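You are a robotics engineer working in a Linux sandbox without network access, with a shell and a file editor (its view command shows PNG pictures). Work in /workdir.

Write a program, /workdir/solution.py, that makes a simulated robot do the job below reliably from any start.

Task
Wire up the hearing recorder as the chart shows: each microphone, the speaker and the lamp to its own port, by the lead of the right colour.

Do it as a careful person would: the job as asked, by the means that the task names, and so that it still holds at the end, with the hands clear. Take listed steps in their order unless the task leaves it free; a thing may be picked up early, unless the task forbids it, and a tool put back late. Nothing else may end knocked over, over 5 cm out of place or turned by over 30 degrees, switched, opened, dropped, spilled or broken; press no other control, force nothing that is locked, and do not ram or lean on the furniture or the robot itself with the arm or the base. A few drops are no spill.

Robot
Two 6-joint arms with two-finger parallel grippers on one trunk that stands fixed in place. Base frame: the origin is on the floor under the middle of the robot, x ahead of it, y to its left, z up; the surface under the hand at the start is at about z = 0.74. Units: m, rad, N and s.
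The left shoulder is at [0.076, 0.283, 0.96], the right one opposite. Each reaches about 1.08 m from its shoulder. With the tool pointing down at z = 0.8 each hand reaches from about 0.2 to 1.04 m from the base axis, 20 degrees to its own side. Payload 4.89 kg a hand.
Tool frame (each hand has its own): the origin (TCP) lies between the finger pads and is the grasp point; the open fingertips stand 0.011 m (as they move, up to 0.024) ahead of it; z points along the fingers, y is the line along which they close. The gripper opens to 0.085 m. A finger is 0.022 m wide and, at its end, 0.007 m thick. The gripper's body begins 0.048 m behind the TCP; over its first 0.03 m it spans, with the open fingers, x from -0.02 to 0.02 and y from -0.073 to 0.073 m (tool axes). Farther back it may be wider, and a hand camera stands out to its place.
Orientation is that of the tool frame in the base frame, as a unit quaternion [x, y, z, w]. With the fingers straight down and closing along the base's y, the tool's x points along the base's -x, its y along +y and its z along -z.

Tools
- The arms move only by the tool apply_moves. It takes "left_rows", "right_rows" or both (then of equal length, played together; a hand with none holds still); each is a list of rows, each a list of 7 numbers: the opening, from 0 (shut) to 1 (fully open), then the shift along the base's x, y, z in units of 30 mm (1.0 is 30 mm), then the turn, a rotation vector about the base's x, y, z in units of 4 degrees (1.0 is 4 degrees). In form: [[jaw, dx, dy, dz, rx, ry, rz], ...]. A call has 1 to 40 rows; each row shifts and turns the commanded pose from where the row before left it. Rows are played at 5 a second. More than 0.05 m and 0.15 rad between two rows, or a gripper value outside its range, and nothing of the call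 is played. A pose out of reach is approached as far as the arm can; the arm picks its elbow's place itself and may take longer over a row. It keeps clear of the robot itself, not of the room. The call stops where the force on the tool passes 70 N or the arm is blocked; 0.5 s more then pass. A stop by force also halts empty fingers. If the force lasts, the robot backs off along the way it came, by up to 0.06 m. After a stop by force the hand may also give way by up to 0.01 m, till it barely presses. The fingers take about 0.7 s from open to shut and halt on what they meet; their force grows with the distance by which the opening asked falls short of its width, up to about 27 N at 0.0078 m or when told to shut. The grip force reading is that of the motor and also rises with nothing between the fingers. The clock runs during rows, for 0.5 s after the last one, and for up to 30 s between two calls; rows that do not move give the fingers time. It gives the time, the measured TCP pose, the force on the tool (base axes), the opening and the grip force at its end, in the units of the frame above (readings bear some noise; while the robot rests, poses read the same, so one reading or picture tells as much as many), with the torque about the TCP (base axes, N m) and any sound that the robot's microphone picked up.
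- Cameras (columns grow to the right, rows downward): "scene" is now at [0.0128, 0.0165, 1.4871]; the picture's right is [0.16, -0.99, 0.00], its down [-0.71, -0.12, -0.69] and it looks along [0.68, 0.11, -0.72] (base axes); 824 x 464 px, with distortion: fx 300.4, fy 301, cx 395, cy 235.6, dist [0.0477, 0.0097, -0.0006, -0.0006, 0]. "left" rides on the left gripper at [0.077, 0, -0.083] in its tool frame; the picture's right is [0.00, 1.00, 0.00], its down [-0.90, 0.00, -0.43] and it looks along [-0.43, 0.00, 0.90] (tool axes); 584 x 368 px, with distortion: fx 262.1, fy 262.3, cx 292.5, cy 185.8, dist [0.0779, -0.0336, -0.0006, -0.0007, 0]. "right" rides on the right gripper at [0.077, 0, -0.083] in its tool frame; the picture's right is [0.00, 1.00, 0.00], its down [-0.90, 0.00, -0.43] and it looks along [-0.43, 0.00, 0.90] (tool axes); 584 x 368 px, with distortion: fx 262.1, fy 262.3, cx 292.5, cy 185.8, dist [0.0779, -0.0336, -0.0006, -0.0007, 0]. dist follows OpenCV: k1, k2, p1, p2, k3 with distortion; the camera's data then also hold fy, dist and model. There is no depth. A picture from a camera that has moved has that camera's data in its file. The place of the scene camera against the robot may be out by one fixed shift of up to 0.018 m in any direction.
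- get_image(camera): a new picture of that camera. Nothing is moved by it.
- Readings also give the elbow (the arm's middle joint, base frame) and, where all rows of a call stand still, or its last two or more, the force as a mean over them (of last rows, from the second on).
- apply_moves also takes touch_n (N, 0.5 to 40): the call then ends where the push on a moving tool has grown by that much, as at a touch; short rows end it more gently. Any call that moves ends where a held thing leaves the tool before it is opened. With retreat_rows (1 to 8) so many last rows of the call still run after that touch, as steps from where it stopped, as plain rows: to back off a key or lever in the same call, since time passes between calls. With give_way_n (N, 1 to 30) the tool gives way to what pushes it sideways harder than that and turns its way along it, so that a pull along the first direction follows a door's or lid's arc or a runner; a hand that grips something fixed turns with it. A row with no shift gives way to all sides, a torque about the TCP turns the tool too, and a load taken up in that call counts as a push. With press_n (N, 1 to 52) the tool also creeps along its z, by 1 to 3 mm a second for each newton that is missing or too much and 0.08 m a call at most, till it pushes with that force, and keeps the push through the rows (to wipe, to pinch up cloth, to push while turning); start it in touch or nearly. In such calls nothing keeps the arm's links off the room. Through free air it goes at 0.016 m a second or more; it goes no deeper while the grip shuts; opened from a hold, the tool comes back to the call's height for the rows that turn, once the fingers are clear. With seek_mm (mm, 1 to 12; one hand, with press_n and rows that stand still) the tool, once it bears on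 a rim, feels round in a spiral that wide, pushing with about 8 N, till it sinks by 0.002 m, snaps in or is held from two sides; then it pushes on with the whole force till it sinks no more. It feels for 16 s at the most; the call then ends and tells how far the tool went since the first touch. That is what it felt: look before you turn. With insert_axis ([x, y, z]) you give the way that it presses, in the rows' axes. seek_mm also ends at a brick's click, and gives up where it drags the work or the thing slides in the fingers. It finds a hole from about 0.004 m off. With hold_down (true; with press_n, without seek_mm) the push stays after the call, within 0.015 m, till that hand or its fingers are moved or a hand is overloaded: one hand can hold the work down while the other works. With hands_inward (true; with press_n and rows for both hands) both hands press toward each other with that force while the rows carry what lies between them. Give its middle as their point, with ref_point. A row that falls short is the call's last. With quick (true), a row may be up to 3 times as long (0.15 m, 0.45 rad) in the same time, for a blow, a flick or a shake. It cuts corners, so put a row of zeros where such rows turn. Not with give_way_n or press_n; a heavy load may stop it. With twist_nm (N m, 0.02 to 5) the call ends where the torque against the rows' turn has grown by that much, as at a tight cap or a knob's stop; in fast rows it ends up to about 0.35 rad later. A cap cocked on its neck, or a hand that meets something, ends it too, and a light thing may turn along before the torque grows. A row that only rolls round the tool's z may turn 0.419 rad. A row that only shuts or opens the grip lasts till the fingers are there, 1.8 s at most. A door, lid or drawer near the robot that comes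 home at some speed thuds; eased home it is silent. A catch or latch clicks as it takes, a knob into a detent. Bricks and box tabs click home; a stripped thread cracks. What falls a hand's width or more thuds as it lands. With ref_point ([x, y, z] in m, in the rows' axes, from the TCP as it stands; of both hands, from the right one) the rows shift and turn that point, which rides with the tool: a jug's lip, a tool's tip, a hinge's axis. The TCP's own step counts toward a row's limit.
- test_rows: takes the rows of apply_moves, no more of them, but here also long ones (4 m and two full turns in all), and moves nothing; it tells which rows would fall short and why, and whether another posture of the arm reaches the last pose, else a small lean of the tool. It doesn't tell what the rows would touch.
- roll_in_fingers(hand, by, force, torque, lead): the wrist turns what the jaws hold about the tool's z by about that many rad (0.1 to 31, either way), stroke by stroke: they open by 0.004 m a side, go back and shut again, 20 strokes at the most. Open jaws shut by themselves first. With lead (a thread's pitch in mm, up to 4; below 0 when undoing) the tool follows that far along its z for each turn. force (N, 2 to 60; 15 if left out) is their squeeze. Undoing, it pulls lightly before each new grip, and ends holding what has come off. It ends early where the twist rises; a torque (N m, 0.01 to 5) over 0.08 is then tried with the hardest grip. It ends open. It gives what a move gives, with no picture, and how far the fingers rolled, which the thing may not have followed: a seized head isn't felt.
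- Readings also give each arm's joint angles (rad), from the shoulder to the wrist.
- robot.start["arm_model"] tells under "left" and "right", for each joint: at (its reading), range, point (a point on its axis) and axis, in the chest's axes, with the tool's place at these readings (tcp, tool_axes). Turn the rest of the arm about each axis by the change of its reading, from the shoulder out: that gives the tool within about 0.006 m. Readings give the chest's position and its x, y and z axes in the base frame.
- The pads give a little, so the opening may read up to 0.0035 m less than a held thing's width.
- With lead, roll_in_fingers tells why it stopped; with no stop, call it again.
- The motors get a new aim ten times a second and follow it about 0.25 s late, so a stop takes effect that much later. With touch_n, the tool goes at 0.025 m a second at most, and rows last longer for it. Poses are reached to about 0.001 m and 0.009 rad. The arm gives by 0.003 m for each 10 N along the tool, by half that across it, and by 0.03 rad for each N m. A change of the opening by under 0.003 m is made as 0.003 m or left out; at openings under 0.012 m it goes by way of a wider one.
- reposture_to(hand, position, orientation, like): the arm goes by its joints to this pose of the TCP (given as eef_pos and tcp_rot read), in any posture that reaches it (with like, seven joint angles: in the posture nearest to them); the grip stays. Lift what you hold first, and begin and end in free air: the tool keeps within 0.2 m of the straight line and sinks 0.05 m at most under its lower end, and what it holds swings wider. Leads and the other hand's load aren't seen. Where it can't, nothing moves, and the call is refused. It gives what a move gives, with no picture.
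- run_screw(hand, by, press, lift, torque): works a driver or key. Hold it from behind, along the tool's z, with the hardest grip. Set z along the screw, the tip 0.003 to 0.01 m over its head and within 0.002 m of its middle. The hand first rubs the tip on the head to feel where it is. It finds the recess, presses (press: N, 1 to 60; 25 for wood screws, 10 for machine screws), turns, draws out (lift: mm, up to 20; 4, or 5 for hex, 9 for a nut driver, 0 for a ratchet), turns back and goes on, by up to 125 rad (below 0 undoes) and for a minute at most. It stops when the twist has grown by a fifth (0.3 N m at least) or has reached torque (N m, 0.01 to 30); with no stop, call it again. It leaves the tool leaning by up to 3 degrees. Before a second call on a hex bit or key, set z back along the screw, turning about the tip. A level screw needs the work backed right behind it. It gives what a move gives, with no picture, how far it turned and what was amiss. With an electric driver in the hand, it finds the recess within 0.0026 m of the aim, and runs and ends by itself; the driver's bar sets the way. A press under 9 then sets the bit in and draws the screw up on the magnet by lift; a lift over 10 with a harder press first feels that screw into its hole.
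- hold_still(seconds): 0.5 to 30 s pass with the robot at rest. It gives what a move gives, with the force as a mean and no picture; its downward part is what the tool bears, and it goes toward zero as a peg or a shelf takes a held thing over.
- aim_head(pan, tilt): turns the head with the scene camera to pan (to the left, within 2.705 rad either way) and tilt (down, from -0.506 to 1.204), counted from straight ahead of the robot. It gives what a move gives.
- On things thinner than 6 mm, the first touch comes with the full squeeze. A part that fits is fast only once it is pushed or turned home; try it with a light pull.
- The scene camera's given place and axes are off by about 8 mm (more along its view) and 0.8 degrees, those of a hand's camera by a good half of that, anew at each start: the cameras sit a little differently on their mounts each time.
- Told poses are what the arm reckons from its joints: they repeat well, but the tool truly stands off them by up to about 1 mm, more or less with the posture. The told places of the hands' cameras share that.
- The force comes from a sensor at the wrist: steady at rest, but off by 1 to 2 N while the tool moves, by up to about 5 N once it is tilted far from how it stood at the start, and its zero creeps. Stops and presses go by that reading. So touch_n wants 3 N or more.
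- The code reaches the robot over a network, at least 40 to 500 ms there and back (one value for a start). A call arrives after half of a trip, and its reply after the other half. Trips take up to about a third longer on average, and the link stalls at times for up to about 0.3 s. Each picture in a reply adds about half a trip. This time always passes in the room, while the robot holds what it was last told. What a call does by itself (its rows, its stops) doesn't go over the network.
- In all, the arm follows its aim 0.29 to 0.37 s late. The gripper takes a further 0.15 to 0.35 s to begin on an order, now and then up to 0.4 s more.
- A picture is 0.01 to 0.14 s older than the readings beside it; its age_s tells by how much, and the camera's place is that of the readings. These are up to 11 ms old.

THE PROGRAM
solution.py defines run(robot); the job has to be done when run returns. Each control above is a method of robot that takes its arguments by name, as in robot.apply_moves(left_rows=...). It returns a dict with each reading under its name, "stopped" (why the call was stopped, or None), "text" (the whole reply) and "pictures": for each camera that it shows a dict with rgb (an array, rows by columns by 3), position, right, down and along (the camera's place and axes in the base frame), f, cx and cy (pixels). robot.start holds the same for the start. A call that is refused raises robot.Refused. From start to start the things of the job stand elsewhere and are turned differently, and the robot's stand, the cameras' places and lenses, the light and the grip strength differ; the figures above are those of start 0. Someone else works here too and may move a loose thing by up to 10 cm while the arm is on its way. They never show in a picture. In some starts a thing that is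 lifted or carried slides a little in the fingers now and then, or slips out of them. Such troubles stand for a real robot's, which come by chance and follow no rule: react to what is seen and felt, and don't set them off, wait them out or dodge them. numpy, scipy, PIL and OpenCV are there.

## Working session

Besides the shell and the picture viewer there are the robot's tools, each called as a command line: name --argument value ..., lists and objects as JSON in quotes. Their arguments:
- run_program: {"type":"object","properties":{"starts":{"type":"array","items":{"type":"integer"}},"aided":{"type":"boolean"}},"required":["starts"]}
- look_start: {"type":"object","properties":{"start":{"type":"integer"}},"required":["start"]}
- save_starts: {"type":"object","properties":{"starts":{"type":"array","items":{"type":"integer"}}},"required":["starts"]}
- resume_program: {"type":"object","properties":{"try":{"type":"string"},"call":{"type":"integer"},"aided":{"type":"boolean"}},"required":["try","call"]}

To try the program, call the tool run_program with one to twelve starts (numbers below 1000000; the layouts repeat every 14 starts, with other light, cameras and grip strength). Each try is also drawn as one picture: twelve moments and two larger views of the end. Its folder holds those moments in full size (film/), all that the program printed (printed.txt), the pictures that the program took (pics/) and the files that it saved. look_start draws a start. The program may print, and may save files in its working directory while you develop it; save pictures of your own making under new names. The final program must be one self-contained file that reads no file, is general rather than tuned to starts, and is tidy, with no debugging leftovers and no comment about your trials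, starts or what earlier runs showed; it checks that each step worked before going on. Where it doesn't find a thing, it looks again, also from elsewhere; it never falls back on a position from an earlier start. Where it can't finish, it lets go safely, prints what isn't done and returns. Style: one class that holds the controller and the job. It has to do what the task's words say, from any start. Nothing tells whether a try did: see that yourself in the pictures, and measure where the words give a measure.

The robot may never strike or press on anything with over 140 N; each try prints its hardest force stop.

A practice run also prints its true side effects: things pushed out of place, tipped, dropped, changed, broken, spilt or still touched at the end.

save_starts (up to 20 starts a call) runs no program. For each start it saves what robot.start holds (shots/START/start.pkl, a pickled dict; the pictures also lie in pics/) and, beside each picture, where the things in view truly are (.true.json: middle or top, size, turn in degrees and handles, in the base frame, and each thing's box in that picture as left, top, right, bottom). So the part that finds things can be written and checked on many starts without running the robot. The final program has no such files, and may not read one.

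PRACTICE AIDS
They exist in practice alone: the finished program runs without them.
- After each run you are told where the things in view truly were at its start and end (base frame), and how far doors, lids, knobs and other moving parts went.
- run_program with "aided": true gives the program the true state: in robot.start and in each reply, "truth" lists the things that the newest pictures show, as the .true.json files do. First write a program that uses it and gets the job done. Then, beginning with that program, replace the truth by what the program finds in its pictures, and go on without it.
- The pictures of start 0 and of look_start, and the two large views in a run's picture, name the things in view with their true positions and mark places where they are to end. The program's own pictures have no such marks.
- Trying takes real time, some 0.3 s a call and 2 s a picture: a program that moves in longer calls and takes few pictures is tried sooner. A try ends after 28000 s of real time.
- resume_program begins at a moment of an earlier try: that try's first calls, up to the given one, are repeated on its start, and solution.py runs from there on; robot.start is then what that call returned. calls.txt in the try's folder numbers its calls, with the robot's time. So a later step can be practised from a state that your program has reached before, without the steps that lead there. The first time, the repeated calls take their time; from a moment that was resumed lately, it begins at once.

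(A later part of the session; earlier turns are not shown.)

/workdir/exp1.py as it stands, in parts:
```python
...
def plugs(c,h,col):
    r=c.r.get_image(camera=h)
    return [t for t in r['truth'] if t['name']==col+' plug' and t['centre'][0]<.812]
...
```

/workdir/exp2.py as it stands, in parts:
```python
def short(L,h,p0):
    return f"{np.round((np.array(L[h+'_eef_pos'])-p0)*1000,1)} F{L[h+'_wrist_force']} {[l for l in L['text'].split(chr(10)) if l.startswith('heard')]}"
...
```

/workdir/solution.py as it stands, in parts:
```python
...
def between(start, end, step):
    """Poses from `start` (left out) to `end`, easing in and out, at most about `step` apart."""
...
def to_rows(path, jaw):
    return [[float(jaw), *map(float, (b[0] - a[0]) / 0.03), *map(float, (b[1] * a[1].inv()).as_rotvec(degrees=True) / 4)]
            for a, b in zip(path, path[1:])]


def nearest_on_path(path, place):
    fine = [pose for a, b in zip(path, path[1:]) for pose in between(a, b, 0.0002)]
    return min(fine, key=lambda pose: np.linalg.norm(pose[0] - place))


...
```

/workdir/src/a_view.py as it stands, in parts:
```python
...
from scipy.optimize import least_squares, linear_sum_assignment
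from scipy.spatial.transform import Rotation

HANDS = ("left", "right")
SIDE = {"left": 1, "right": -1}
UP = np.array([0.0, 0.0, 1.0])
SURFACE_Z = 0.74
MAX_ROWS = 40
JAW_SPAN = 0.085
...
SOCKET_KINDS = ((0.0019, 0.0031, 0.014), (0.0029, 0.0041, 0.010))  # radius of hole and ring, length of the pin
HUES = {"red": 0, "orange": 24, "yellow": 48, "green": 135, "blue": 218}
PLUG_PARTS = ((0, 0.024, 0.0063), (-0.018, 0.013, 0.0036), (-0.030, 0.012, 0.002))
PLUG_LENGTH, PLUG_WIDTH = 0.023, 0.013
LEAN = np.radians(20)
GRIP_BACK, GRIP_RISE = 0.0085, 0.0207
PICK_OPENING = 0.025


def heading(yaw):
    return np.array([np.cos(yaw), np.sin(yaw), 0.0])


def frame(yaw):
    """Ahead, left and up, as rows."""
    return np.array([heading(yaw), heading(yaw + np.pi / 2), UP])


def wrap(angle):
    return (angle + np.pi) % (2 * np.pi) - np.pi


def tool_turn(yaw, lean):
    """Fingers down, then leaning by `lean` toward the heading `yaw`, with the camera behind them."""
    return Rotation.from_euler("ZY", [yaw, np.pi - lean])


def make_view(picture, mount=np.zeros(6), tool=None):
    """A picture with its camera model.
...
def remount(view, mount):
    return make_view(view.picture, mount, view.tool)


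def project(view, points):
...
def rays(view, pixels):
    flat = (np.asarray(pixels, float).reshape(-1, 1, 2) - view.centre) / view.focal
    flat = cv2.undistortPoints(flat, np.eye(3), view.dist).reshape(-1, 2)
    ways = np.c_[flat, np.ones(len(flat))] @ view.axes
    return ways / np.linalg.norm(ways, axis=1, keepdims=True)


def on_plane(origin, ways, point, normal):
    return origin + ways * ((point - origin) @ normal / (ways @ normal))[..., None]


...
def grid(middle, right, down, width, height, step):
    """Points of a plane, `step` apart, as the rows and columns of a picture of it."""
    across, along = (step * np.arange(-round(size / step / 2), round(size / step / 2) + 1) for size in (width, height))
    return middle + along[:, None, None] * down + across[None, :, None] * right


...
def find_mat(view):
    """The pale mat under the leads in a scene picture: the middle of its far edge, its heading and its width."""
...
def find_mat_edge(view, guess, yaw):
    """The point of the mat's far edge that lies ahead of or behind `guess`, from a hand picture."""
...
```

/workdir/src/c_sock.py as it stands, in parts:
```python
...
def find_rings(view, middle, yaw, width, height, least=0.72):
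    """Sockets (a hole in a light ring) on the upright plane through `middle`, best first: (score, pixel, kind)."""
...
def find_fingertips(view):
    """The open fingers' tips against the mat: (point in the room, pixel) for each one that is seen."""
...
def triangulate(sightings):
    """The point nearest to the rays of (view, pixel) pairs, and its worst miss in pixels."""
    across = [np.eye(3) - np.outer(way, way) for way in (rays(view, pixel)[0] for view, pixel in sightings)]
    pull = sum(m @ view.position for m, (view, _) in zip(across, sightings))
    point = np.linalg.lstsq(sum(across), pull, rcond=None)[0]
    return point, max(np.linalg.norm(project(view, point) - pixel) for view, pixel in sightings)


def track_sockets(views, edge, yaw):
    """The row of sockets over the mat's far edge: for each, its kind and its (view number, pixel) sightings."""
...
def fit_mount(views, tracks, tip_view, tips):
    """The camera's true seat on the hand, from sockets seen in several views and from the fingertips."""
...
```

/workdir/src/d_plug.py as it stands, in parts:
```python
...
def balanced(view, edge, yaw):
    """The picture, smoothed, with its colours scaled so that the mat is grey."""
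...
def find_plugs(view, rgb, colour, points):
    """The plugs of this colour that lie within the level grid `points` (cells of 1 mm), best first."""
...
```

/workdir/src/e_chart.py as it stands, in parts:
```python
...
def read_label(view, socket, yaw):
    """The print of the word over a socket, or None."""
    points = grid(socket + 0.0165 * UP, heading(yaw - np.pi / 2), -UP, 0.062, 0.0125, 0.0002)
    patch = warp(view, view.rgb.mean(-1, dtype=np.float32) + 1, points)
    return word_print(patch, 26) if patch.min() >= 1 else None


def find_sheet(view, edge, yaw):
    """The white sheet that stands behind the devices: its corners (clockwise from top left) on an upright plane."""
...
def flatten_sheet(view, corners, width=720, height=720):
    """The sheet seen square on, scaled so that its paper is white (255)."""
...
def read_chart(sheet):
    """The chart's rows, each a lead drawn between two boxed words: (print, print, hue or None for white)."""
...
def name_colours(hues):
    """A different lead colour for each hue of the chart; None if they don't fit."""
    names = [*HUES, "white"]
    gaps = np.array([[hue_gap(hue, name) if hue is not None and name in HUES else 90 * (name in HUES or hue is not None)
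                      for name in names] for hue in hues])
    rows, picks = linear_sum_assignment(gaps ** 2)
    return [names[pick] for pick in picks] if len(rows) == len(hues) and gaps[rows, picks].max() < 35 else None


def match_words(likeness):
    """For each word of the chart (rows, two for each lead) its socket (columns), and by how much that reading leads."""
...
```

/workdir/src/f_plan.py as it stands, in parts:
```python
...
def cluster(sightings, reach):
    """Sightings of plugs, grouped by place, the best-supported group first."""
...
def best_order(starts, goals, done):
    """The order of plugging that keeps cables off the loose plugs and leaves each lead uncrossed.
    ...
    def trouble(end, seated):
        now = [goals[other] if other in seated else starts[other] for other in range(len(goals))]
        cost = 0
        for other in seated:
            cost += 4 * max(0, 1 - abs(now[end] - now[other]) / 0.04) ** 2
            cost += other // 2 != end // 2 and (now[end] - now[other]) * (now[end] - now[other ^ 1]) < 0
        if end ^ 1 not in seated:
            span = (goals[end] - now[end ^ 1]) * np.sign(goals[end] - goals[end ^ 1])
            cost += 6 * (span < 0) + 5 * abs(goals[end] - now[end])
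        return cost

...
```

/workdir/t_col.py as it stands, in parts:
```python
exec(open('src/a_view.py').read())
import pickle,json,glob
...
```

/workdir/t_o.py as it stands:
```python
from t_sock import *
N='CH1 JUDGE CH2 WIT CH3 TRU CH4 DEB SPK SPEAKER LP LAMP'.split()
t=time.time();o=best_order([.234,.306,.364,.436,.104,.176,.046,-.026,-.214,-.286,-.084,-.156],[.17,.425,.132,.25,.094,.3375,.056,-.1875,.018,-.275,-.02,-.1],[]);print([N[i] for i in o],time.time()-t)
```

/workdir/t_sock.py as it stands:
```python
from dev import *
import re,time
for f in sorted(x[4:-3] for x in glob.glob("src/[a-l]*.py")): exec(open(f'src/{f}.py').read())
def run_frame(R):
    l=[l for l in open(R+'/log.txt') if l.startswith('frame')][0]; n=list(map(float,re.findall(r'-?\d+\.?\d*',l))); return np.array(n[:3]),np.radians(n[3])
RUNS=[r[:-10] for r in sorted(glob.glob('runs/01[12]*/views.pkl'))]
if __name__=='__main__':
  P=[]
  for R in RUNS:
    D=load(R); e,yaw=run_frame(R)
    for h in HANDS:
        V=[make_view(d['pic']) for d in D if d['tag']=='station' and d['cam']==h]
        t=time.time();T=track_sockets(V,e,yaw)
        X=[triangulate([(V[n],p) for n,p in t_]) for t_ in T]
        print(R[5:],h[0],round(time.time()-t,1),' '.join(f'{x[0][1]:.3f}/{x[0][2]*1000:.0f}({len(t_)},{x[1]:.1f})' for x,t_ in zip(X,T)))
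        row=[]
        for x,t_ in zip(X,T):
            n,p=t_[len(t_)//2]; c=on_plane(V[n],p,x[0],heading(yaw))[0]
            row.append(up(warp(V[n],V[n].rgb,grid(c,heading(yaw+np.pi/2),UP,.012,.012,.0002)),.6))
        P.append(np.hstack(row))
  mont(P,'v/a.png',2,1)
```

```bash
cd /workdir && python - <<'E'
s=open('src/f_plan.py').read()
s=s.replace('''        cost = 0
        for other in seated:
            cost += 4 * max(0, 1 - abs(now[end] - now[other]) / 0.04) ** 2
            cost += other // 2 != end // 2 and (now[end] - now[other]) * (now[end] - now[other ^ 1]) < 0
''','''        cost = sum(4 * max(0, 1 - abs(now[end] - now[other]) / 0.04) ** 2 for other in seated)
        cost += sum((now[end] - now[2 * lead]) * (now[end] - now[2 * lead + 1]) < 0 for lead in {other // 2 for other in seated})
''')
open('src/f_plan.py','w').write(s)
E
python t_o.py
cat > src/m_ctl.py <<'E'


class Wiring:
    """Drives the two arms and does the job."""

    def __init__(self, robot):
        self.robot = robot
        self.reply = robot.start
        self.aim = {hand: self.pose(hand) for hand in HANDS}
        self.jaw = dict.fromkeys(HANDS, 1.0)
        self.mount = {hand: np.zeros(6) for hand in HANDS}
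        self.sounds = []
        self.busy = None  # the hand that is over the mat
        self.edge = self.yaw = self.width = None  # the middle of the mat's far edge, its heading and its width
        self.level = {}  # for each hand, the height of a lying plug's axis
        self.sockets = []
        self.sightings = {colour: [] for colour in COLOURS}
        self.ends = []  # the sockets that the chart names, two for each lead

    # Controller

    def pose(self, hand):
        return np.array(self.reply[f"{hand}_eef_pos"]), Rotation.from_quat(self.reply[f"{hand}_tcp_rot"])

    def force(self, hand):
        return np.array(self.reply[f"{hand}_wrist_force"])

    def heard(self, sound):
        return any(sound in line for line in self.sounds)

    def play(self, hand, poses, rest=0, **options):
        """Takes the hand through the poses, one a row, then rests for some rows. False if it was stopped."""
        poses = list(poses)
        poses += [poses[-1] if poses else self.aim[hand]] * rest
        for first in range(0, len(poses), MAX_ROWS):
            path = [self.aim[hand]] + poses[first:first + MAX_ROWS]
            self.reply = self.robot.apply_moves(**{f"{hand}_rows": to_rows(path, self.jaw[hand])}, **options)
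            self.sounds += [line for line in self.reply["text"].splitlines() if line.startswith("heard")]
            place, turn = self.pose(hand)
            if self.reply["stopped"]:
                self.aim[hand] = nearest_on_path(path, place) if "row's line" in self.reply["stopped"] else (place, turn)
                return False
            self.aim[hand] = path[-1]
        return True

    def move(self, hand, *stops, step=0.035, rest=0, **options):
        """Goes through the poses `stops` on straight lines. False if it was stopped or fell short."""
        poses = [pose for a, b in zip((self.aim[hand],) + stops, stops) for pose in between(a, b, step)]
        if not self.play(hand, poses, rest, **options):
            return False
        place, turn = self.pose(hand)
        if np.linalg.norm(place - stops[-1][0]) > 0.006 or (turn * stops[-1][1].inv()).magnitude() > 0.05:
            self.aim[hand] = place, turn
            return False
        return True

    def set_jaw(self, hand, width):
        self.jaw[hand] = width / JAW_SPAN
        self.play(hand, [], rest=3)
        return self.reply[f"{hand}_grip_width"]

    def look(self, camera):
        picture = self.robot.get_image(camera=camera)["pictures"][camera]
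        if camera == "scene":
            return make_view(picture)
        return make_view(picture, self.mount[camera], self.pose(camera))

    # Getting about

    def over_mat(self, ahead, left, up, lean, swing=0):
        """A pose from the middle of the mat's far edge; `lean` and `swing` are in degrees."""
        return self.edge + (ahead, left, up) @ frame(self.yaw), tool_turn(self.yaw + np.radians(swing), np.radians(lean))

    def across(self, place):
        return (place - self.edge) @ heading(self.yaw + np.pi / 2)

    def hand_for(self, across):
        return "left" if across + self.edge[1] / 2 > 0 else "right"

    def travel(self, hand, pose):
        """Takes an empty hand to a pose in free air, with the other hand out of its way."""
        if self.busy not in (None, hand):
            self.park(self.busy)
        self.busy = hand
        place, turn = self.aim[hand]
        clear = min(pose[0][2], SURFACE_Z + 0.12)
        lifted = [(place + (clear - place[2]) * UP, turn)] if place[2] < clear - 0.015 else []
        arrived = self.move(hand, *lifted, pose, rest=2)
        if self.reply["stopped"]:
            raise RuntimeError(f"the {hand} arm was stopped on its way: {self.reply['stopped']}")
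        return arrived

    def park(self, hand):
        self.busy = None
        self.travel(hand, self.over_mat(-0.3, SIDE[hand] * 0.38, 0.24, 0))
        self.busy = None

    def look_from(self, hand, pose):
        self.travel(hand, pose)
        return self.look(hand)

    # Surveying

    def find_workplace(self):
        """Finds the mat with the head camera, then its far edge with both hand cameras."""
        found = find_mat(make_view(self.robot.start["pictures"]["scene"]))
        for pan, tilt in ((0, 0.8), (0.3, 0.7), (-0.3, 0.7), (0, 1.0), (0, 0.55)):
            if found:
                break
            for hand in HANDS:
                self.move(hand, (np.array([0.45, SIDE[hand] * 0.55, 1.0]), tool_turn(0, 0)))
            self.reply = self.robot.aim_head(pan=pan, tilt=tilt)
            found = find_mat(self.look("scene"))
        if not found:
            raise RuntimeError("the mat with the leads was not found")
        self.edge, self.yaw, self.width = found
        for hand in HANDS:
            self.park(hand)
        for back, up in ((0.15, 0.2), (0.2, 0.24), (0.1, 0.24)):
            ends = [find_mat_edge(self.look_from(hand, self.over_mat(-back, SIDE[hand] * 0.2, up, 12)),
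                                  self.over_mat(0, SIDE[hand] * 0.2, 0, 0)[0], self.yaw) for hand in HANDS]
            if all(end is not None for end in ends) and abs((ends[0] - ends[1]) @ heading(self.yaw)) < 0.04:
                self.edge, self.yaw = np.mean(ends, 0), np.arctan2(*(ends[0] - ends[1])[1::-1]) - np.pi / 2
                return
        raise RuntimeError("the mat's far edge was not found")

    def see_fingertips(self, hand):
        for back, across in ((0.23, 0.2), (0.21, 0.16), (0.25, 0.24), (0.23, 0.1)):
            view = self.look_from(hand, self.over_mat(-back, SIDE[hand] * across, 0.13, 0))
            tips = find_fingertips(view)
            if len(tips) == 2:
                return view, tips
        raise RuntimeError(f"the {hand} camera doesn't show its fingertips")

    def survey(self, hand, shift):
        """Looks along this hand's half of the row: sets its camera right and notes sockets, labels and plugs."""
        self.jaw[hand] = 1.0
        tip_view, tips = self.see_fingertips(hand)
        stations = zip(np.linspace(self.width / 2, -0.02, 7) + shift, itertools.cycle(((35, 0), (25, -12), (35, 0), (25, 12))))
        views = [self.look_from(hand, self.over_mat(-0.052, SIDE[hand] * across, 0.095, lean, SIDE[hand] * swing))
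                 for across, (lean, swing) in stations]
        tracks = track_sockets(views, self.edge, self.yaw)
        if len(tracks) < 4:
            return
        self.mount[hand] = fit_mount(views, tracks, tip_view, tips)
        views = [remount(view, self.mount[hand]) for view in views]
        for kind, track in tracks:
            place, miss = triangulate([(views[number], pixel) for number, pixel in track])
            if miss < 2:
                self.note_socket(hand, place, kind, [view for view in views if abs(view.position[1] - place[1]) < 0.1])
        self.note_plugs(hand, views)

    def note_socket(self, hand, place, kind, views):
        socket = next((known for known in self.sockets if np.linalg.norm(known.place - place) < 0.01), None)
        if socket is None:
            socket = SimpleNamespace(place=place, seen={}, labels=[], pin=SOCKET_KINDS[kind][2], plug=None, done=False)
            self.sockets.append(socket)
        socket.seen[hand] = place
        socket.labels += [word for word in (read_label(view, place, self.yaw) for view in views) if word is not None]

    def note_plugs(self, hand, views):
        """Notes the plugs in the survey's pictures, and measures the height at which they lie."""
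        seen = {colour: [] for colour in COLOURS}
        for view in views:
            rgb = balanced(view, self.edge, self.yaw)
            area = grid(self.over_mat(-0.085, self.across(view.position), 0.015, 0)[0], *frame(self.yaw)[:2], 0.11, 0.24, 0.001)
            for colour in COLOURS:
                seen[colour] += find_plugs(view, rgb, colour, area)
        fixes = [triangulate([(plug.view, project(plug.view, plug.place)) for plug in group])
                 for colour in HUES for group in cluster(seen[colour], 0.025) if len(group) > 1]
        heights = [place[2] for place, miss in fixes if miss < 4]
        if len(heights) > 2:
            self.level[hand] = np.median(heights)
        for colour in COLOURS:
            self.sightings[colour] += seen[colour]

    def square_up(self):
        """Takes the heading and the line of the devices' faces from the row of sockets."""
        places = np.array([socket.place for socket in self.sockets])
        slope = theilslopes(places[:, 0], places[:, 1])[0]
        self.yaw = -np.arctan(slope)
        self.edge = self.edge + np.median((places - self.edge) @ heading(self.yaw)) * heading(self.yaw)

    def read_wiring(self):
        """Reads the chart and pairs its words with the labels over the sockets. False if that isn't sure."""
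        across = 0.0
        for ahead, up, aside in ((0, 0.26, 0), (0, 0.26, 0), (0.01, 0.28, 0.03), (0.01, 0.25, -0.03), (-0.02, 0.28, 0.06)):
            hand = self.hand_for(across + aside)
            view = self.look_from(hand, self.over_mat(ahead, across + aside, up, 55))
            corners = find_sheet(view, self.edge, self.yaw)
            if corners is None:
                across += 0.15 if across <= 0 else -0.3
                continue
            across = float(np.clip(self.across(corners.mean(0)), -0.3, 0.3))
            rows = read_chart(flatten_sheet(view, corners))
            if 2 * len(rows) != len(self.sockets):
                continue
            colours = name_colours([hue for _, _, hue in rows])
            picks, lead = match_words(np.array([[max((word @ label for label in socket.labels), default=0)
                                                 for socket in self.sockets] for row in rows for word in row[:2]]))
            if colours and lead > 0.04:
                self.ends = [self.sockets[pick] for pick in picks]
                for number, socket in enumerate(self.ends):
                    socket.colour, socket.mate = colours[number // 2], self.ends[number ^ 1]
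                return True
        return False

    def get_bearings(self):
        self.find_workplace()
        for shift in (0, 0.035, -0.02):
            for hand in HANDS:
                self.survey(hand, shift)
            if len(self.level) == len(HANDS):
                self.square_up()
                if self.read_wiring():
                    break
        else:
            raise RuntimeError("the chart could not be matched with the sockets")
        for socket in self.ends[::2]:
            self.share_out(socket, [group[0] for group in cluster(self.sightings[socket.colour], 0.025)])

    # Finding a plug

    def share_out(self, socket, plugs):
        """Gives the lead's open sockets their plugs, left to left and right to right. False if `socket` gets none."""
        waiting = sorted((end for end in (socket, socket.mate) if not end.done), key=lambda end: self.across(end.place))
        if len(plugs) >= len(waiting):
            for end, plug in zip(waiting, sorted(plugs[:len(waiting)], key=lambda plug: self.across(plug.place))):
                end.plug = plug
            return True
        if plugs and socket.plug and socket.mate.plug:
            owner = min(waiting, key=lambda end: np.linalg.norm(end.plug.place - plugs[0].place))
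            owner.plug = plugs[0]
            return owner is socket
        return False

    def plugs_in(self, hand, view, colour, middle, depth, width):
        """The plugs of a colour that lie about `middle`, short of the devices."""
        area = grid(np.array([*middle[:2], self.level[hand]]), *frame(self.yaw)[1::-1], width, depth, 0.001)
        area = area[(area[:, 0] - self.edge) @ heading(self.yaw) < -0.012]
        return find_plugs(view, balanced(view, self.edge, self.yaw), colour, area) if len(area) > 20 else []

    def locate(self, socket):
        """Looks for the socket's plug where it was last seen, then all over the mat. Gives the hand for it, or None."""
        last = socket.plug.place if socket.plug else socket.place - 0.06 * heading(self.yaw)
        ahead, across = (last - self.edge) @ heading(self.yaw), self.across(last)
        sweep = itertools.product((-0.07, -0.2), np.linspace(-0.5, 0.5, 9) * self.width)
        spots = [(ahead, across)] + sorted(sweep, key=lambda spot: np.hypot(spot[0] - ahead, spot[1] - across))
        for ahead, across in spots:
            hand = self.hand_for((across + self.across(socket.place)) / 2)
            self.jaw[hand] = PICK_OPENING / JAW_SPAN
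            view = self.look_from(hand, self.over_mat(min(ahead, -0.05) - 0.035, across, 0.135, 12))
            middle = self.over_mat(ahead, across, 0, 0)[0]
            if self.share_out(socket, self.plugs_in(hand, view, socket.colour, middle, 0.24, 0.34)):
                return hand
        return None

    # Picking up and laying down

    def grasp_pose(self, plug, above=0.0):
        return plug.place - GRIP_BACK * heading(plug.yaw) + (GRIP_RISE + above) * UP, tool_turn(plug.yaw, LEAN)

    def close_in(self, socket):
        """Brings a hand over the socket's plug and makes sure that it still lies there. Gives the hand, or None."""
        for _ in range(3):
            hand = self.locate(socket)
            if hand is None or abs(wrap(socket.plug.yaw - self.yaw)) > np.radians(110):
                return None
            before = socket.plug
            view = self.look_from(hand, self.grasp_pose(before, 0.05))
            for plug in self.plugs_in(hand, view, socket.colour, before.place, 0.06, 0.06)[:1]:
                if np.linalg.norm(plug.place - before.place) < 0.008 and abs(wrap(plug.yaw - before.yaw)) < 0.3:
                    plug.place = (plug.place + before.place) / 2
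                    socket.plug = plug
                    return hand
        return None

    def grasp(self, hand, plug):
        """Pinches a plug by its body. Gives the body's middle in the tool frame, or None."""
        if not self.move(hand, self.grasp_pose(plug, 0.022), step=0.02):
            return None
        if not self.move(hand, self.grasp_pose(plug), step=0.005, touch_n=5):
            place, turn = self.pose(hand)
            if place[2] > plug.place[2] + GRIP_RISE + 0.004:
                return None
            self.move(hand, (place + 0.001 * UP, turn), rest=1)
        width = self.set_jaw(hand, 0)
        if abs(width - PLUG_WIDTH) > 0.0015:
            self.let_go(hand)
            return None
        place, turn = self.pose(hand)
        return turn.inv().apply(plug.place - place) * (1, 0, 1)

    def holds(self, hand):
        return abs(self.reply[f"{hand}_grip_width"] - PLUG_WIDTH) < 0.0015

    def let_go(self, hand):
        """Opens the fingers a little and draws them up and back."""
        self.set_jaw(hand, 0.022)
        place, turn = self.aim[hand]
        back = turn.apply([1, 0, 0]) * (1, 1, 0)
        self.move(hand, (place + 0.003 * back + 0.02 * UP, turn), (place + 0.02 * back + 0.05 * UP, turn), step=0.015)

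    def lay_down(self, hand, plug):
        """Takes the held plug back to where it lay, pointing at the devices."""
        spot = SimpleNamespace(place=plug.place, yaw=self.yaw + np.clip(wrap(plug.yaw - self.yaw), -0.5, 0.5))
        place, turn = self.aim[hand]
        over = self.grasp_pose(spot, 0.045)
        if self.holds(hand) and self.move(hand, (np.array([*place[:2], over[0][2]]), turn), over, step=0.02):
            self.move(hand, self.grasp_pose(spot, 0.002), step=0.005, touch_n=5)
        self.let_go(hand)

    # Plugging in

    def gap(self, hand, home):
        """How far the held plug's body stands short of its place against the face."""
        return (home - self.pose(hand)[0]) @ heading(self.yaw)

    def push(self, hand, home, gap, tilt=(0, 0), step=0.002):
        """Aims the held plug at `gap` short of home, tilted about the socket's mouth; the arm's spring pushes it."""
        ahead, left, _ = frame(self.yaw)
        swing = Rotation.from_rotvec(np.radians(tilt[0] * left + tilt[1] * UP))
        mouth = 0.025 * ahead - GRIP_RISE * UP
        pose = home - gap * ahead + mouth - swing.apply(mouth), swing * tool_turn(self.yaw, LEAN)
        return self.play(hand, between(self.aim[hand], pose, step), rest=2)

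    def press_home(self, hand, home):
        """Pushes a plug whose pin has entered till it snaps in; one that sticks is rocked a little."""
        for tilt in ROCKING:
            for lead in (0.005, 0.008, 0.011):
                before = self.gap(hand, home)
                if not self.push(hand, home, before - lead, tilt) or not self.holds(hand):
                    return False
                while not self.heard("snap") and -0.007 < self.gap(hand, home) < before - 0.001:
                    before = self.gap(hand, home)
                    self.push(hand, home, before - lead, tilt)
                if self.heard("snap"):
                    self.push(hand, home, self.gap(hand, home) - 0.005, tilt)
                    self.push(hand, home, self.gap(hand, home) - 0.001, tilt)
                    return True
                if self.gap(hand, home) > 0.004:
                    break
            if self.gap(hand, home) < -0.003:
                return False
        return False

    def find_mouth(self, hand, socket):
        """The socket's place, set right sideways by a look over the held plug."""
        place = socket.seen.get(hand, socket.place)
        view = self.look(hand)
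        for _, pixel, _ in find_rings(view, place, self.yaw, 0.01, 0.01)[:1]:
            seen = on_plane(view.position, rays(view, pixel)[0], place, heading(self.yaw))
            return place + ((seen - place) @ heading(self.yaw + np.pi / 2)) * heading(self.yaw + np.pi / 2)
        return place

    def insert(self, hand, socket, grip):
        """Carries the held plug to its socket and plugs it in. False if it didn't snap home."""
        ahead, left, _ = frame(self.yaw)
        turn = tool_turn(self.yaw, LEAN)
        to_hand = -PLUG_LENGTH / 2 * ahead - turn.apply(grip)
        home = socket.seen.get(hand, socket.place) + to_hand
        lifted = self.aim[hand][0] + 0.045 * UP
        stops = (lifted, self.aim[hand][1]), (np.array([*(home - 0.036 * ahead)[:2], lifted[2]]), turn), (home - 0.026 * ahead, turn)
        if not self.move(hand, *stops, step=0.02, rest=2) or not self.holds(hand):
            return False
        home = self.find_mouth(hand, socket) + to_hand
        self.sounds.clear()
        for aside, up in FEELING:
            aim = home + aside * left + up * UP
            self.push(hand, aim, socket.pin + 0.005, step=0.004)
            if not self.push(hand, aim, socket.pin - 0.007) or not self.holds(hand):
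                break
            if self.gap(hand, aim) < socket.pin - 0.0045 and self.press_home(hand, aim):
                return True
            self.push(hand, aim, socket.pin + 0.005, step=0.004)
        self.push(hand, home, 0.026, step=0.004)
        return False

    def connect(self, socket):
        hand = self.close_in(socket)
        grip = self.grasp(hand, socket.plug) if hand else None
        if grip is None:
            return
        socket.done = self.insert(hand, socket, grip)
        if socket.done:
            self.let_go(hand)
        else:
            self.lay_down(hand, socket.plug)

    # The job

    def plug_all(self):
        starts = [self.across(end.plug.place if end.plug else end.place) for end in self.ends]
        goals = [self.across(end.place) for end in self.ends]
        for number in best_order(starts, goals, [n for n, end in enumerate(self.ends) if end.done]):
            for _ in range(2):
                if not self.ends[number].done:
                    self.connect(self.ends[number])

    def work(self):
        try:
            self.get_bearings()
            for _ in range(2):
                self.plug_all()
        except (RuntimeError, self.robot.Refused) as trouble:
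            print(f"Stopped early: {trouble}")
        if self.busy:
            self.park(self.busy)
        for socket in self.ends:
            if not socket.done:
                print(f"Not done: the {socket.colour} lead is not in its socket at {np.round(socket.place, 3)}.")
E
cat > src/y_run.py <<'E'


def run(robot):
    Wiring(robot).work()
E
python - <<'E'
s=open('src/a_view.py').read()
s=s.replace('''PLUG_PARTS =''','''COLOURS = (*HUES, "white")
PLUG_PARTS =''')
s=s.replace('''PICK_OPENING = 0.025
''','''PICK_OPENING = 0.025
FEELING = ((0, 0), (0, 0.002), (0, -0.002), (0.002, 0.001), (-0.002, -0.001), (0.002, -0.001), (-0.002, 0.001),
           (0, 0.004), (0, -0.004))
ROCKING = ((0, 0), (3, 0), (-3, 0), (0, 3), (0, -3), (6, 0), (-6, 0))
''')
s=s.replace("import Rotation\n","import Rotation\nfrom scipy.stats import theilslopes\n")
open('src/a_view.py','w').write(s)
s=open('src/e_chart.py').read()
s=s.replace('''    names = [*HUES, "white"]\n''','').replace("for name in names]","for name in COLOURS]").replace("names[pick]","COLOURS[pick]")
open('src/e_chart.py','w').write(s)
E
cat > src/z_dev.py <<'E'


import pickle, sys, time, traceback
def log(*a):
    with open('log.txt', 'a') as f: print(*a, file=f)
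np.set_printoptions(precision=4, suppress=True, linewidth=200)
class Spy:
    def __init__(self, r): self.r = r; self.truth = None
    def __getattr__(self, k): return getattr(self.r, k)
    def get_image(self, **k):
        o = self.r.get_image(**k); self.truth = o.get('truth'); return o
def caller():
    f = sys._getframe(2)
    while f.f_code.co_name in ('move', 'set_jaw', 'look_from', 'travel', '<listcomp>', 'look', 'play'): f = f.f_back
    return f.f_code.co_name
def pl(p): return p and f'({p.place[0]:.4f} {p.place[1]:.4f} {p.place[2]:.4f} yaw {np.degrees(p.yaw):.0f} s {p.score:.2f})'
class Dev(Wiring):
    n = 0; ctx = None
    def __init__(self, robot): super().__init__(Spy(robot)); self.t0 = time.time()
    def look(self, camera, tag=None):
        v = super().look(camera)
        tag = tag or caller()
        p = dict(v.picture); p['rgb'] = cv2.imencode('.png', v.rgb)[1]
        Dev.n += 1
        with open('views.pkl', 'ab') as f:
            pickle.dump(dict(n=Dev.n, tag=tag, cam=camera, pic=p, tool=v.tool, mount=self.mount.get(camera), truth=self.robot.truth, width=self.reply.get(camera + '_grip_width'), ctx=self.ctx, edge=self.edge, yaw=self.yaw, level=self.level.get(camera)), f)
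        log('  look', Dev.n, camera, tag)
        return v
    def play(self, hand, poses, rest=0, **o):
        r = super().play(hand, poses, rest, **o); L = self.reply
        log('   ', L['time'], caller(), hand[0], np.array(L[hand + '_eef_pos']), 'err', np.round(1000 * (self.pose(hand)[0] - self.aim[hand][0]), 1), 'F', L[hand + '_wrist_force'], 'w', L[hand + '_grip_width'], (L['stopped'] or '')[:140], [l[:80] for l in L['text'].splitlines() if not l.startswith(('left', 'right', 'chest', 'head', 'time', 'stopped'))] or '')
        return r
    def get_bearings(self):
        try: super().get_bearings()
        finally:
            log('FRAME', self.edge, self.yaw and np.degrees(self.yaw), self.level, {h: np.round(m * 1000, 1) for h, m in self.mount.items()}, len(self.sockets))
            for s in self.ends: log('END', s.colour, s.seen, s.pin, pl(s.plug))
    def plugs_in(self, hand, view, colour, *a):
        P = super().plugs_in(hand, view, colour, *a)
        log('  PLUGS', colour, [pl(p) for p in P], [(t['centre'], t.get('yaw')) for t in self.robot.truth or [] if t['name'] == colour + ' plug'] or '')
        return P
    def push(self, hand, home, gap, tilt=(0, 0), **k):
        r = super().push(hand, home, gap, tilt, **k); log('      gap asked', round(gap * 1000, 1), 'got', round(self.gap(hand, home) * 1000, 1), tilt); return r
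    def find_mouth(self, hand, socket):
        p = super().find_mouth(hand, socket); log('  MOUTH', np.round(1000 * (p - socket.seen.get(hand, socket.place)), 1)); return p
    def connect(self, socket):
        self.ctx = dict(colour=socket.colour, place=socket.place, done=[(s.colour, s.place) for s in self.ends if s.done])
        log('CONNECT', socket.colour, socket.place); super().connect(socket); log('RESULT', socket.colour, socket.place, socket.done, round(time.time() - self.t0))
def run(robot):
    try: Dev(robot).work()
    except Exception: log(traceback.format_exc()); raise
E
cat > build.sh <<'E'
#!/bin/bash
cd /workdir
if [ "$1" = final ]; then cat src/[a-m]*.py src/y_run.py > solution.py; else cat src/[a-m]*.py src/z_dev.py > solution.py; fi
python -c "import ast;ast.parse(open('solution.py').read())" && wc -l solution.py
E
chmod +x build.sh; ./build.sh; python t_o.py
```

```text
['CH3', 'TRU', 'CH1', 'CH4', 'DEB', 'SPEAKER', 'LP', 'LAMP', 'CH2', 'WIT', 'JUDGE', 'SPK'] 0.14980173110961914
996 solution.py
['CH3', 'TRU', 'CH1', 'CH4', 'DEB', 'SPEAKER', 'LP', 'LAMP', 'CH2', 'WIT', 'JUDGE', 'SPK'] 0.14254045486450195
```

run_program --starts '[0]' --aided true

```text
start 0: the program ran to its end; ended at 1081 s after 597 calls; force stops 0; side effects: none; picture: runs/013_start0/film.png
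truly, at the start (base frame, m): red lead middle [0.668, 0.27, 0.753]; red plug middle [0.777, 0.234, 0.756], turned -90.0 degrees; red plug middle [0.777, 0.306, 0.756], turned -90.0 degrees; blue lead middle [0.668, 0.4, 0.753]; blue plug middle [0.777, 0.364, 0.756], turned -90.0 degrees; blue plug middle [0.777, 0.436, 0.756], turned -90.0 degrees; green lead middle [0.668, 0.14, 0.753]; green plug middle [0.777, 0.104, 0.756], turned -90.0 degrees; green plug middle [0.777, 0.176, 0.756], turned -90.0 degrees; yellow lead middle [0.668, 0.01, 0.753]; yellow plug middle [0.777, 0.046, 0.756], turned -90.0 degrees; yellow plug middle [0.777, -0.026, 0.756], turned -90.0 degrees; white lead middle [0.668, -0.25, 0.753]; white plug middle [0.778, -0.214, 0.756], turned -90.0 degrees; white plug middle [0.778, -0.286, 0.756], turned -90.0 degrees; orange lead middle [0.668, -0.12, 0.753]
truly, at the end (base frame, m): red lead middle [0.701, 0.24, 0.764]; red plug middle [0.815, 0.167, 0.776], turned -88.0 degrees; red plug middle [0.769, 0.374, 0.78], turned -35.0 degrees; blue lead middle [0.706, 0.183, 0.764]; blue plug middle [0.815, 0.129, 0.776], turned -88.0 degrees; blue plug middle [0.811, 0.247, 0.776], turned -87.0 degrees; green lead middle [0.691, 0.109, 0.758]; green plug middle [0.818, 0.091, 0.776], turned -87.0 degrees; green plug middle [0.774, 0.173, 0.756], turned -85.0 degrees; yellow lead middle [0.733, -0.072, 0.766]; yellow plug middle [0.818, 0.052, 0.776], turned -87.0 degrees; yellow plug middle [0.83, -0.19, 0.776], turned -88.0 degrees; white lead middle [0.677, -0.258, 0.753]; white plug middle [0.785, -0.219, 0.756], turned -88.0 degrees; white plug middle [0.788, -0.291, 0.756], turned -88.0 degrees; orange lead middle [0.716, -0.061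, 0.761]
Not done: the red lead is not in its socket at [0.831 0.425 0.776].
Not done: the green lead is not in its socket at [0.831 0.337 0.776].
Not done: the white lead is not in its socket at [0.831 0.019 0.776].
Not done: the white lead is not in its socket at [ 0.831 -0.275  0.775].
```

```bash
cd /workdir; grep -E "FRAME|END|RESULT" runs/013_start0/log.txt | cut -c1-220; grep -n -m1 CONNECT runs/013_start0/log.txt; sed -n "$(grep -n -m1 CONNECT runs/013_start0/log.txt | cut -d: -f1),+48p" runs/013_start0/log.txt | cut -c1-230
```

```text
FRAME [0.8311 0.062  0.74  ] 0.011310289499677407 {'left': np.float64(0.7566676366941985), 'right': np.float64(0.7552179550032546)} {'left': array([ 3.2,  1.4, -4.9, -0.6, 12.3, -3. ]), 'right': array([-2.4,  0.3, -7.5, 
END red {'left': array([0.831 , 0.1702, 0.7759])} 0.014 (0.7768 0.2341 0.7550 yaw 0 s 0.92)
END red {'left': array([0.8311, 0.4251, 0.7759])} 0.014 (0.7769 0.3058 0.7550 yaw 0 s 0.92)
END blue {'left': array([0.8309, 0.1324, 0.7759]), 'right': array([0.8311, 0.1315, 0.7754])} 0.014 (0.7773 0.3648 0.7550 yaw 0 s 0.90)
END blue {'left': array([0.8312, 0.2501, 0.7758])} 0.014 (0.7772 0.4376 0.7550 yaw 0 s 0.92)
END green {'left': array([0.8304, 0.0944, 0.7763]), 'right': array([0.831 , 0.0935, 0.7753])} 0.014 (0.7763 0.1039 0.7550 yaw 0 s 0.89)
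END green {'left': array([0.8312, 0.337 , 0.7757])} 0.014 (0.7767 0.1757 0.7550 yaw 0 s 0.91)
END yellow {'left': array([0.8303, 0.0566, 0.7763]), 'right': array([0.831 , 0.0556, 0.7753])} 0.014 (0.7755 0.0454 0.7550 yaw 0 s 0.92)
END yellow {'right': array([ 0.8312, -0.1873,  0.7752])} 0.014 (0.7769 -0.0260 0.7550 yaw 0 s 0.90)
END white {'left': array([0.8309, 0.0186, 0.776 ]), 'right': array([0.831 , 0.0176, 0.7754])} 0.014 (0.7786 -0.2148 0.7550 yaw 0 s 0.89)
END white {'right': array([ 0.8313, -0.2753,  0.7753])} 0.014 (0.7776 -0.2861 0.7550 yaw 0 s 0.93)
END orange {'right': array([ 0.831 , -0.0203,  0.7755])} 0.01 (0.7771 -0.0842 0.7550 yaw 0 s 0.92)
END orange {'right': array([ 0.8315, -0.1003,  0.7752])} 0.01 (0.7765 -0.1561 0.7550 yaw 2 s 0.91)
RESULT green [0.8304 0.0944 0.7763] True 131
RESULT green [0.8312 0.337  0.7757] False 304
RESULT green [0.8312 0.337  0.7757] False 482
RESULT red [0.831  0.1702 0.7759] True 533
RESULT yellow [0.8303 0.0566 0.7763] True 629
RESULT blue [0.8309 0.1324 0.7759] True 730
RESULT blue [0.8312 0.2501 0.7758] True 805
RESULT red [0.8311 0.4251 0.7759] False 987
RESULT red [0.8311 0.4251 0.7759] False 1164
RESULT yellow [ 0.8312 -0.1873  0.7752] True 1281
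RESULT white [ 0.8313 -0.2753  0.7753] False 1296
RESULT white [ 0.8313 -0.2753  0.7753] False 1310
RESULT orange [ 0.831  -0.0203  0.7755] True 1373
RESULT orange [ 0.8315 -0.1003  0.7752] True 1434
RESULT white [0.8309 0.0186 0.776 ] False 1448
RESULT white [0.8309 0.0186 0.776 ] False 1463
RESULT red [0.8311 0.4251 0.7759] False 1677
RESULT red [0.8311 0.4251 0.7759] False 1703
RESULT green [0.8312 0.337  0.7757] False 1729
RESULT green [0.8312 0.337  0.7757] False 1751
RESULT white [ 0.8313 -0.2753  0.7753] False 1769
RESULT white [ 0.8313 -0.2753  0.7753] False 1783
RESULT white [0.8309 0.0186 0.776 ] False 1798
RESULT white [0.8309 0.0186 0.776 ] False 1813
58:CONNECT green [0.8304 0.0944 0.7763]
CONNECT green [0.8304 0.0944 0.7763]
    99.4 locate l [0.7419 0.1037 0.8754] err [ 0.6 -0.2  0.4] F [-0.6, 0.2, 0.2] w 0.0256  
  look 20 left locate
  PLUGS green ['(0.7746 0.1041 0.7567 yaw 0 s 0.87)', '(0.7749 0.1763 0.7567 yaw 2 s 0.85)'] [([0.777, 0.104, 0.756], -90.0), ([0.777, 0.176, 0.756], -90.0)]
    102.1 close_in l [0.7664 0.104  0.8276] err [ 0.3 -0.1  0.2] F [-1.1, 0.1, 0.0] w 0.0256  
  look 21 left close_in
  PLUGS green ['(0.7746 0.1044 0.7567 yaw 0 s 0.92)'] [([0.777, 0.104, 0.756], -90.0), ([0.777, 0.176, 0.756], -90.0)]
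    103.7 grasp l [0.7661 0.104  0.7997] err [-0.  -0.3  0.3] F [-1.2, 0.4, 0.2] w 0.0256  
    105.7 grasp l [0.7663 0.104  0.7775] err [ 0.2 -0.3  0.1] F [-0.6, 0.5, 0.2] w 0.0256  
    107.5 grasp l [0.7662 0.104  0.7774] err [ 0.1 -0.3  0. ] F [-0.7, 0.4, 0.2] w 0.0127  
    109.9 insert l [0.7849 0.0943 0.7963] err [ 0.4 -0.1 -0.7] F [-1.1, 0.5, 0.0] w 0.0127  
  look 22 left find_mouth
  MOUTH [ 0.  -0.2  0. ]
    111.9 push l [0.7915 0.0942 0.7964] err [-0.  -0.1 -0.6] F [-0.8, 0.1, 0.0] w 0.0127  
      gap asked 19.0 got 19.0 (0, 0)
    114.7 push l [0.8024 0.0942 0.7971] err [-1.1 -0.1  0.1] F [-4.2, 1.7, 0.0] w 0.0127  
      gap asked 7.0 got 8.1 (0, 0)
    116.5 push l [0.8049 0.0942 0.7972] err [-2.5 -0.1  0.2] F [-9.2, 2.0, 0.7] w 0.0127  
      gap asked 3.1 got 5.6 (0, 0)
    118.2 push l [0.8072 0.0943 0.7972] err [-2.7  0.   0.2] F [-8.9, 2.3, 0.4] w 0.0127  
      gap asked 0.6 got 3.3 (0, 0)
    119.8 push l [0.8095 0.0942 0.7971] err [-2.7 -0.1  0.1] F [-9.5, 2.3, 1.0] w 0.0127  ['heard: snap']
      gap asked -1.7 got 1.0 (0, 0)
    121.4 push l [0.81   0.0941 0.7971] err [-4.5 -0.2  0.1] F [-14.2, 2.8, 2.1] w 0.0127  
      gap asked -4.0 got 0.5 (0, 0)
    123.2 push l [0.8099 0.0942 0.797 ] err [-1.1 -0.1 -0. ] F [-5.1, 0.9, 0.1] w 0.0127  
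      gap asked -0.5 got 0.6 (0, 0)
    125.2 let_go l [0.8109 0.0942 0.7971] err [-0.1 -0.1  0.1] F [-0.9, 0.5, 0.0] w 0.022  
    127.0 let_go l [0.7921 0.0941 0.8466] err [-0.1 -0.2 -0.4] F [-0.5, 0.3, -0.6] w 0.022  
RESULT green [0.8304 0.0944 0.7763] True 131
CONNECT green [0.8312 0.337  0.7757]
    128.9 locate l [0.739  0.1763 0.8748] err [-0.9  0.  -0.2] F [-0.3, 0.0, 0.1] w 0.0249  
  look 23 left locate
  PLUGS green ['(0.7755 0.1763 0.7567 yaw 0 s 0.88)'] [([0.821, 0.094, 0.776], -90.0), ([0.778, 0.176, 0.756], -90.0)]
    131.7 close_in l [0.7669 0.1761 0.8271] err [-0.1 -0.2 -0.3] F [-0.8, 0.3, 0.3] w 0.0249  
  look 24 left close_in
  PLUGS green ['(0.7751 0.1764 0.7567 yaw 0 s 0.91)'] [([0.821, 0.094, 0.776], -90.0), ([0.778, 0.176, 0.756], -90.0)]
    133.4 grasp l [0.7667 0.1762 0.7993] err [-0.1 -0.2 -0.1] F [-0.7, 0.1, 0.3] w 0.0249  
    135.4 grasp l [0.7667 0.1759 0.777 ] err [-0.1 -0.5 -0.4] F [-1.0, 0.2, 0.0] w 0.0249  
    137.4 grasp l [0.7667 0.1759 0.7771] err [-0.1 -0.5 -0.3] F [-0.9, 0.3, 0.4] w 0.0127  
    141.8 insert l [0.7847 0.3369 0.7957] err [-0.4 -0.1 -0.4] F [-1.0, 0.6, 0.2] w 0.0127  
  look 25 left find_mouth
  MOUTH [0. 0. 0.]
    143.8 push l [0.7912 0.3368 0.7954] err [-0.9 -0.2 -0.7] F [-0.8, 0.5, 0.0] w 0.0127  
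      gap asked 19.0 got 19.9 (0, 0)
    146.6 push l [0.801  0.3373 0.7964] err [-3.1  0.3  0.3] F [-9.8, 1.8, 2.2] w 0.0127  
      gap asked 7.0 got 10.1 (0, 0)
    148.6 push l [0.7919 0.3369 0.7959] err [-0.2 -0.1 -0.2] F [-0.8, 0.4, -0.2] w 0.0127  
      gap asked 19.0 got 19.2 (0, 0)
```

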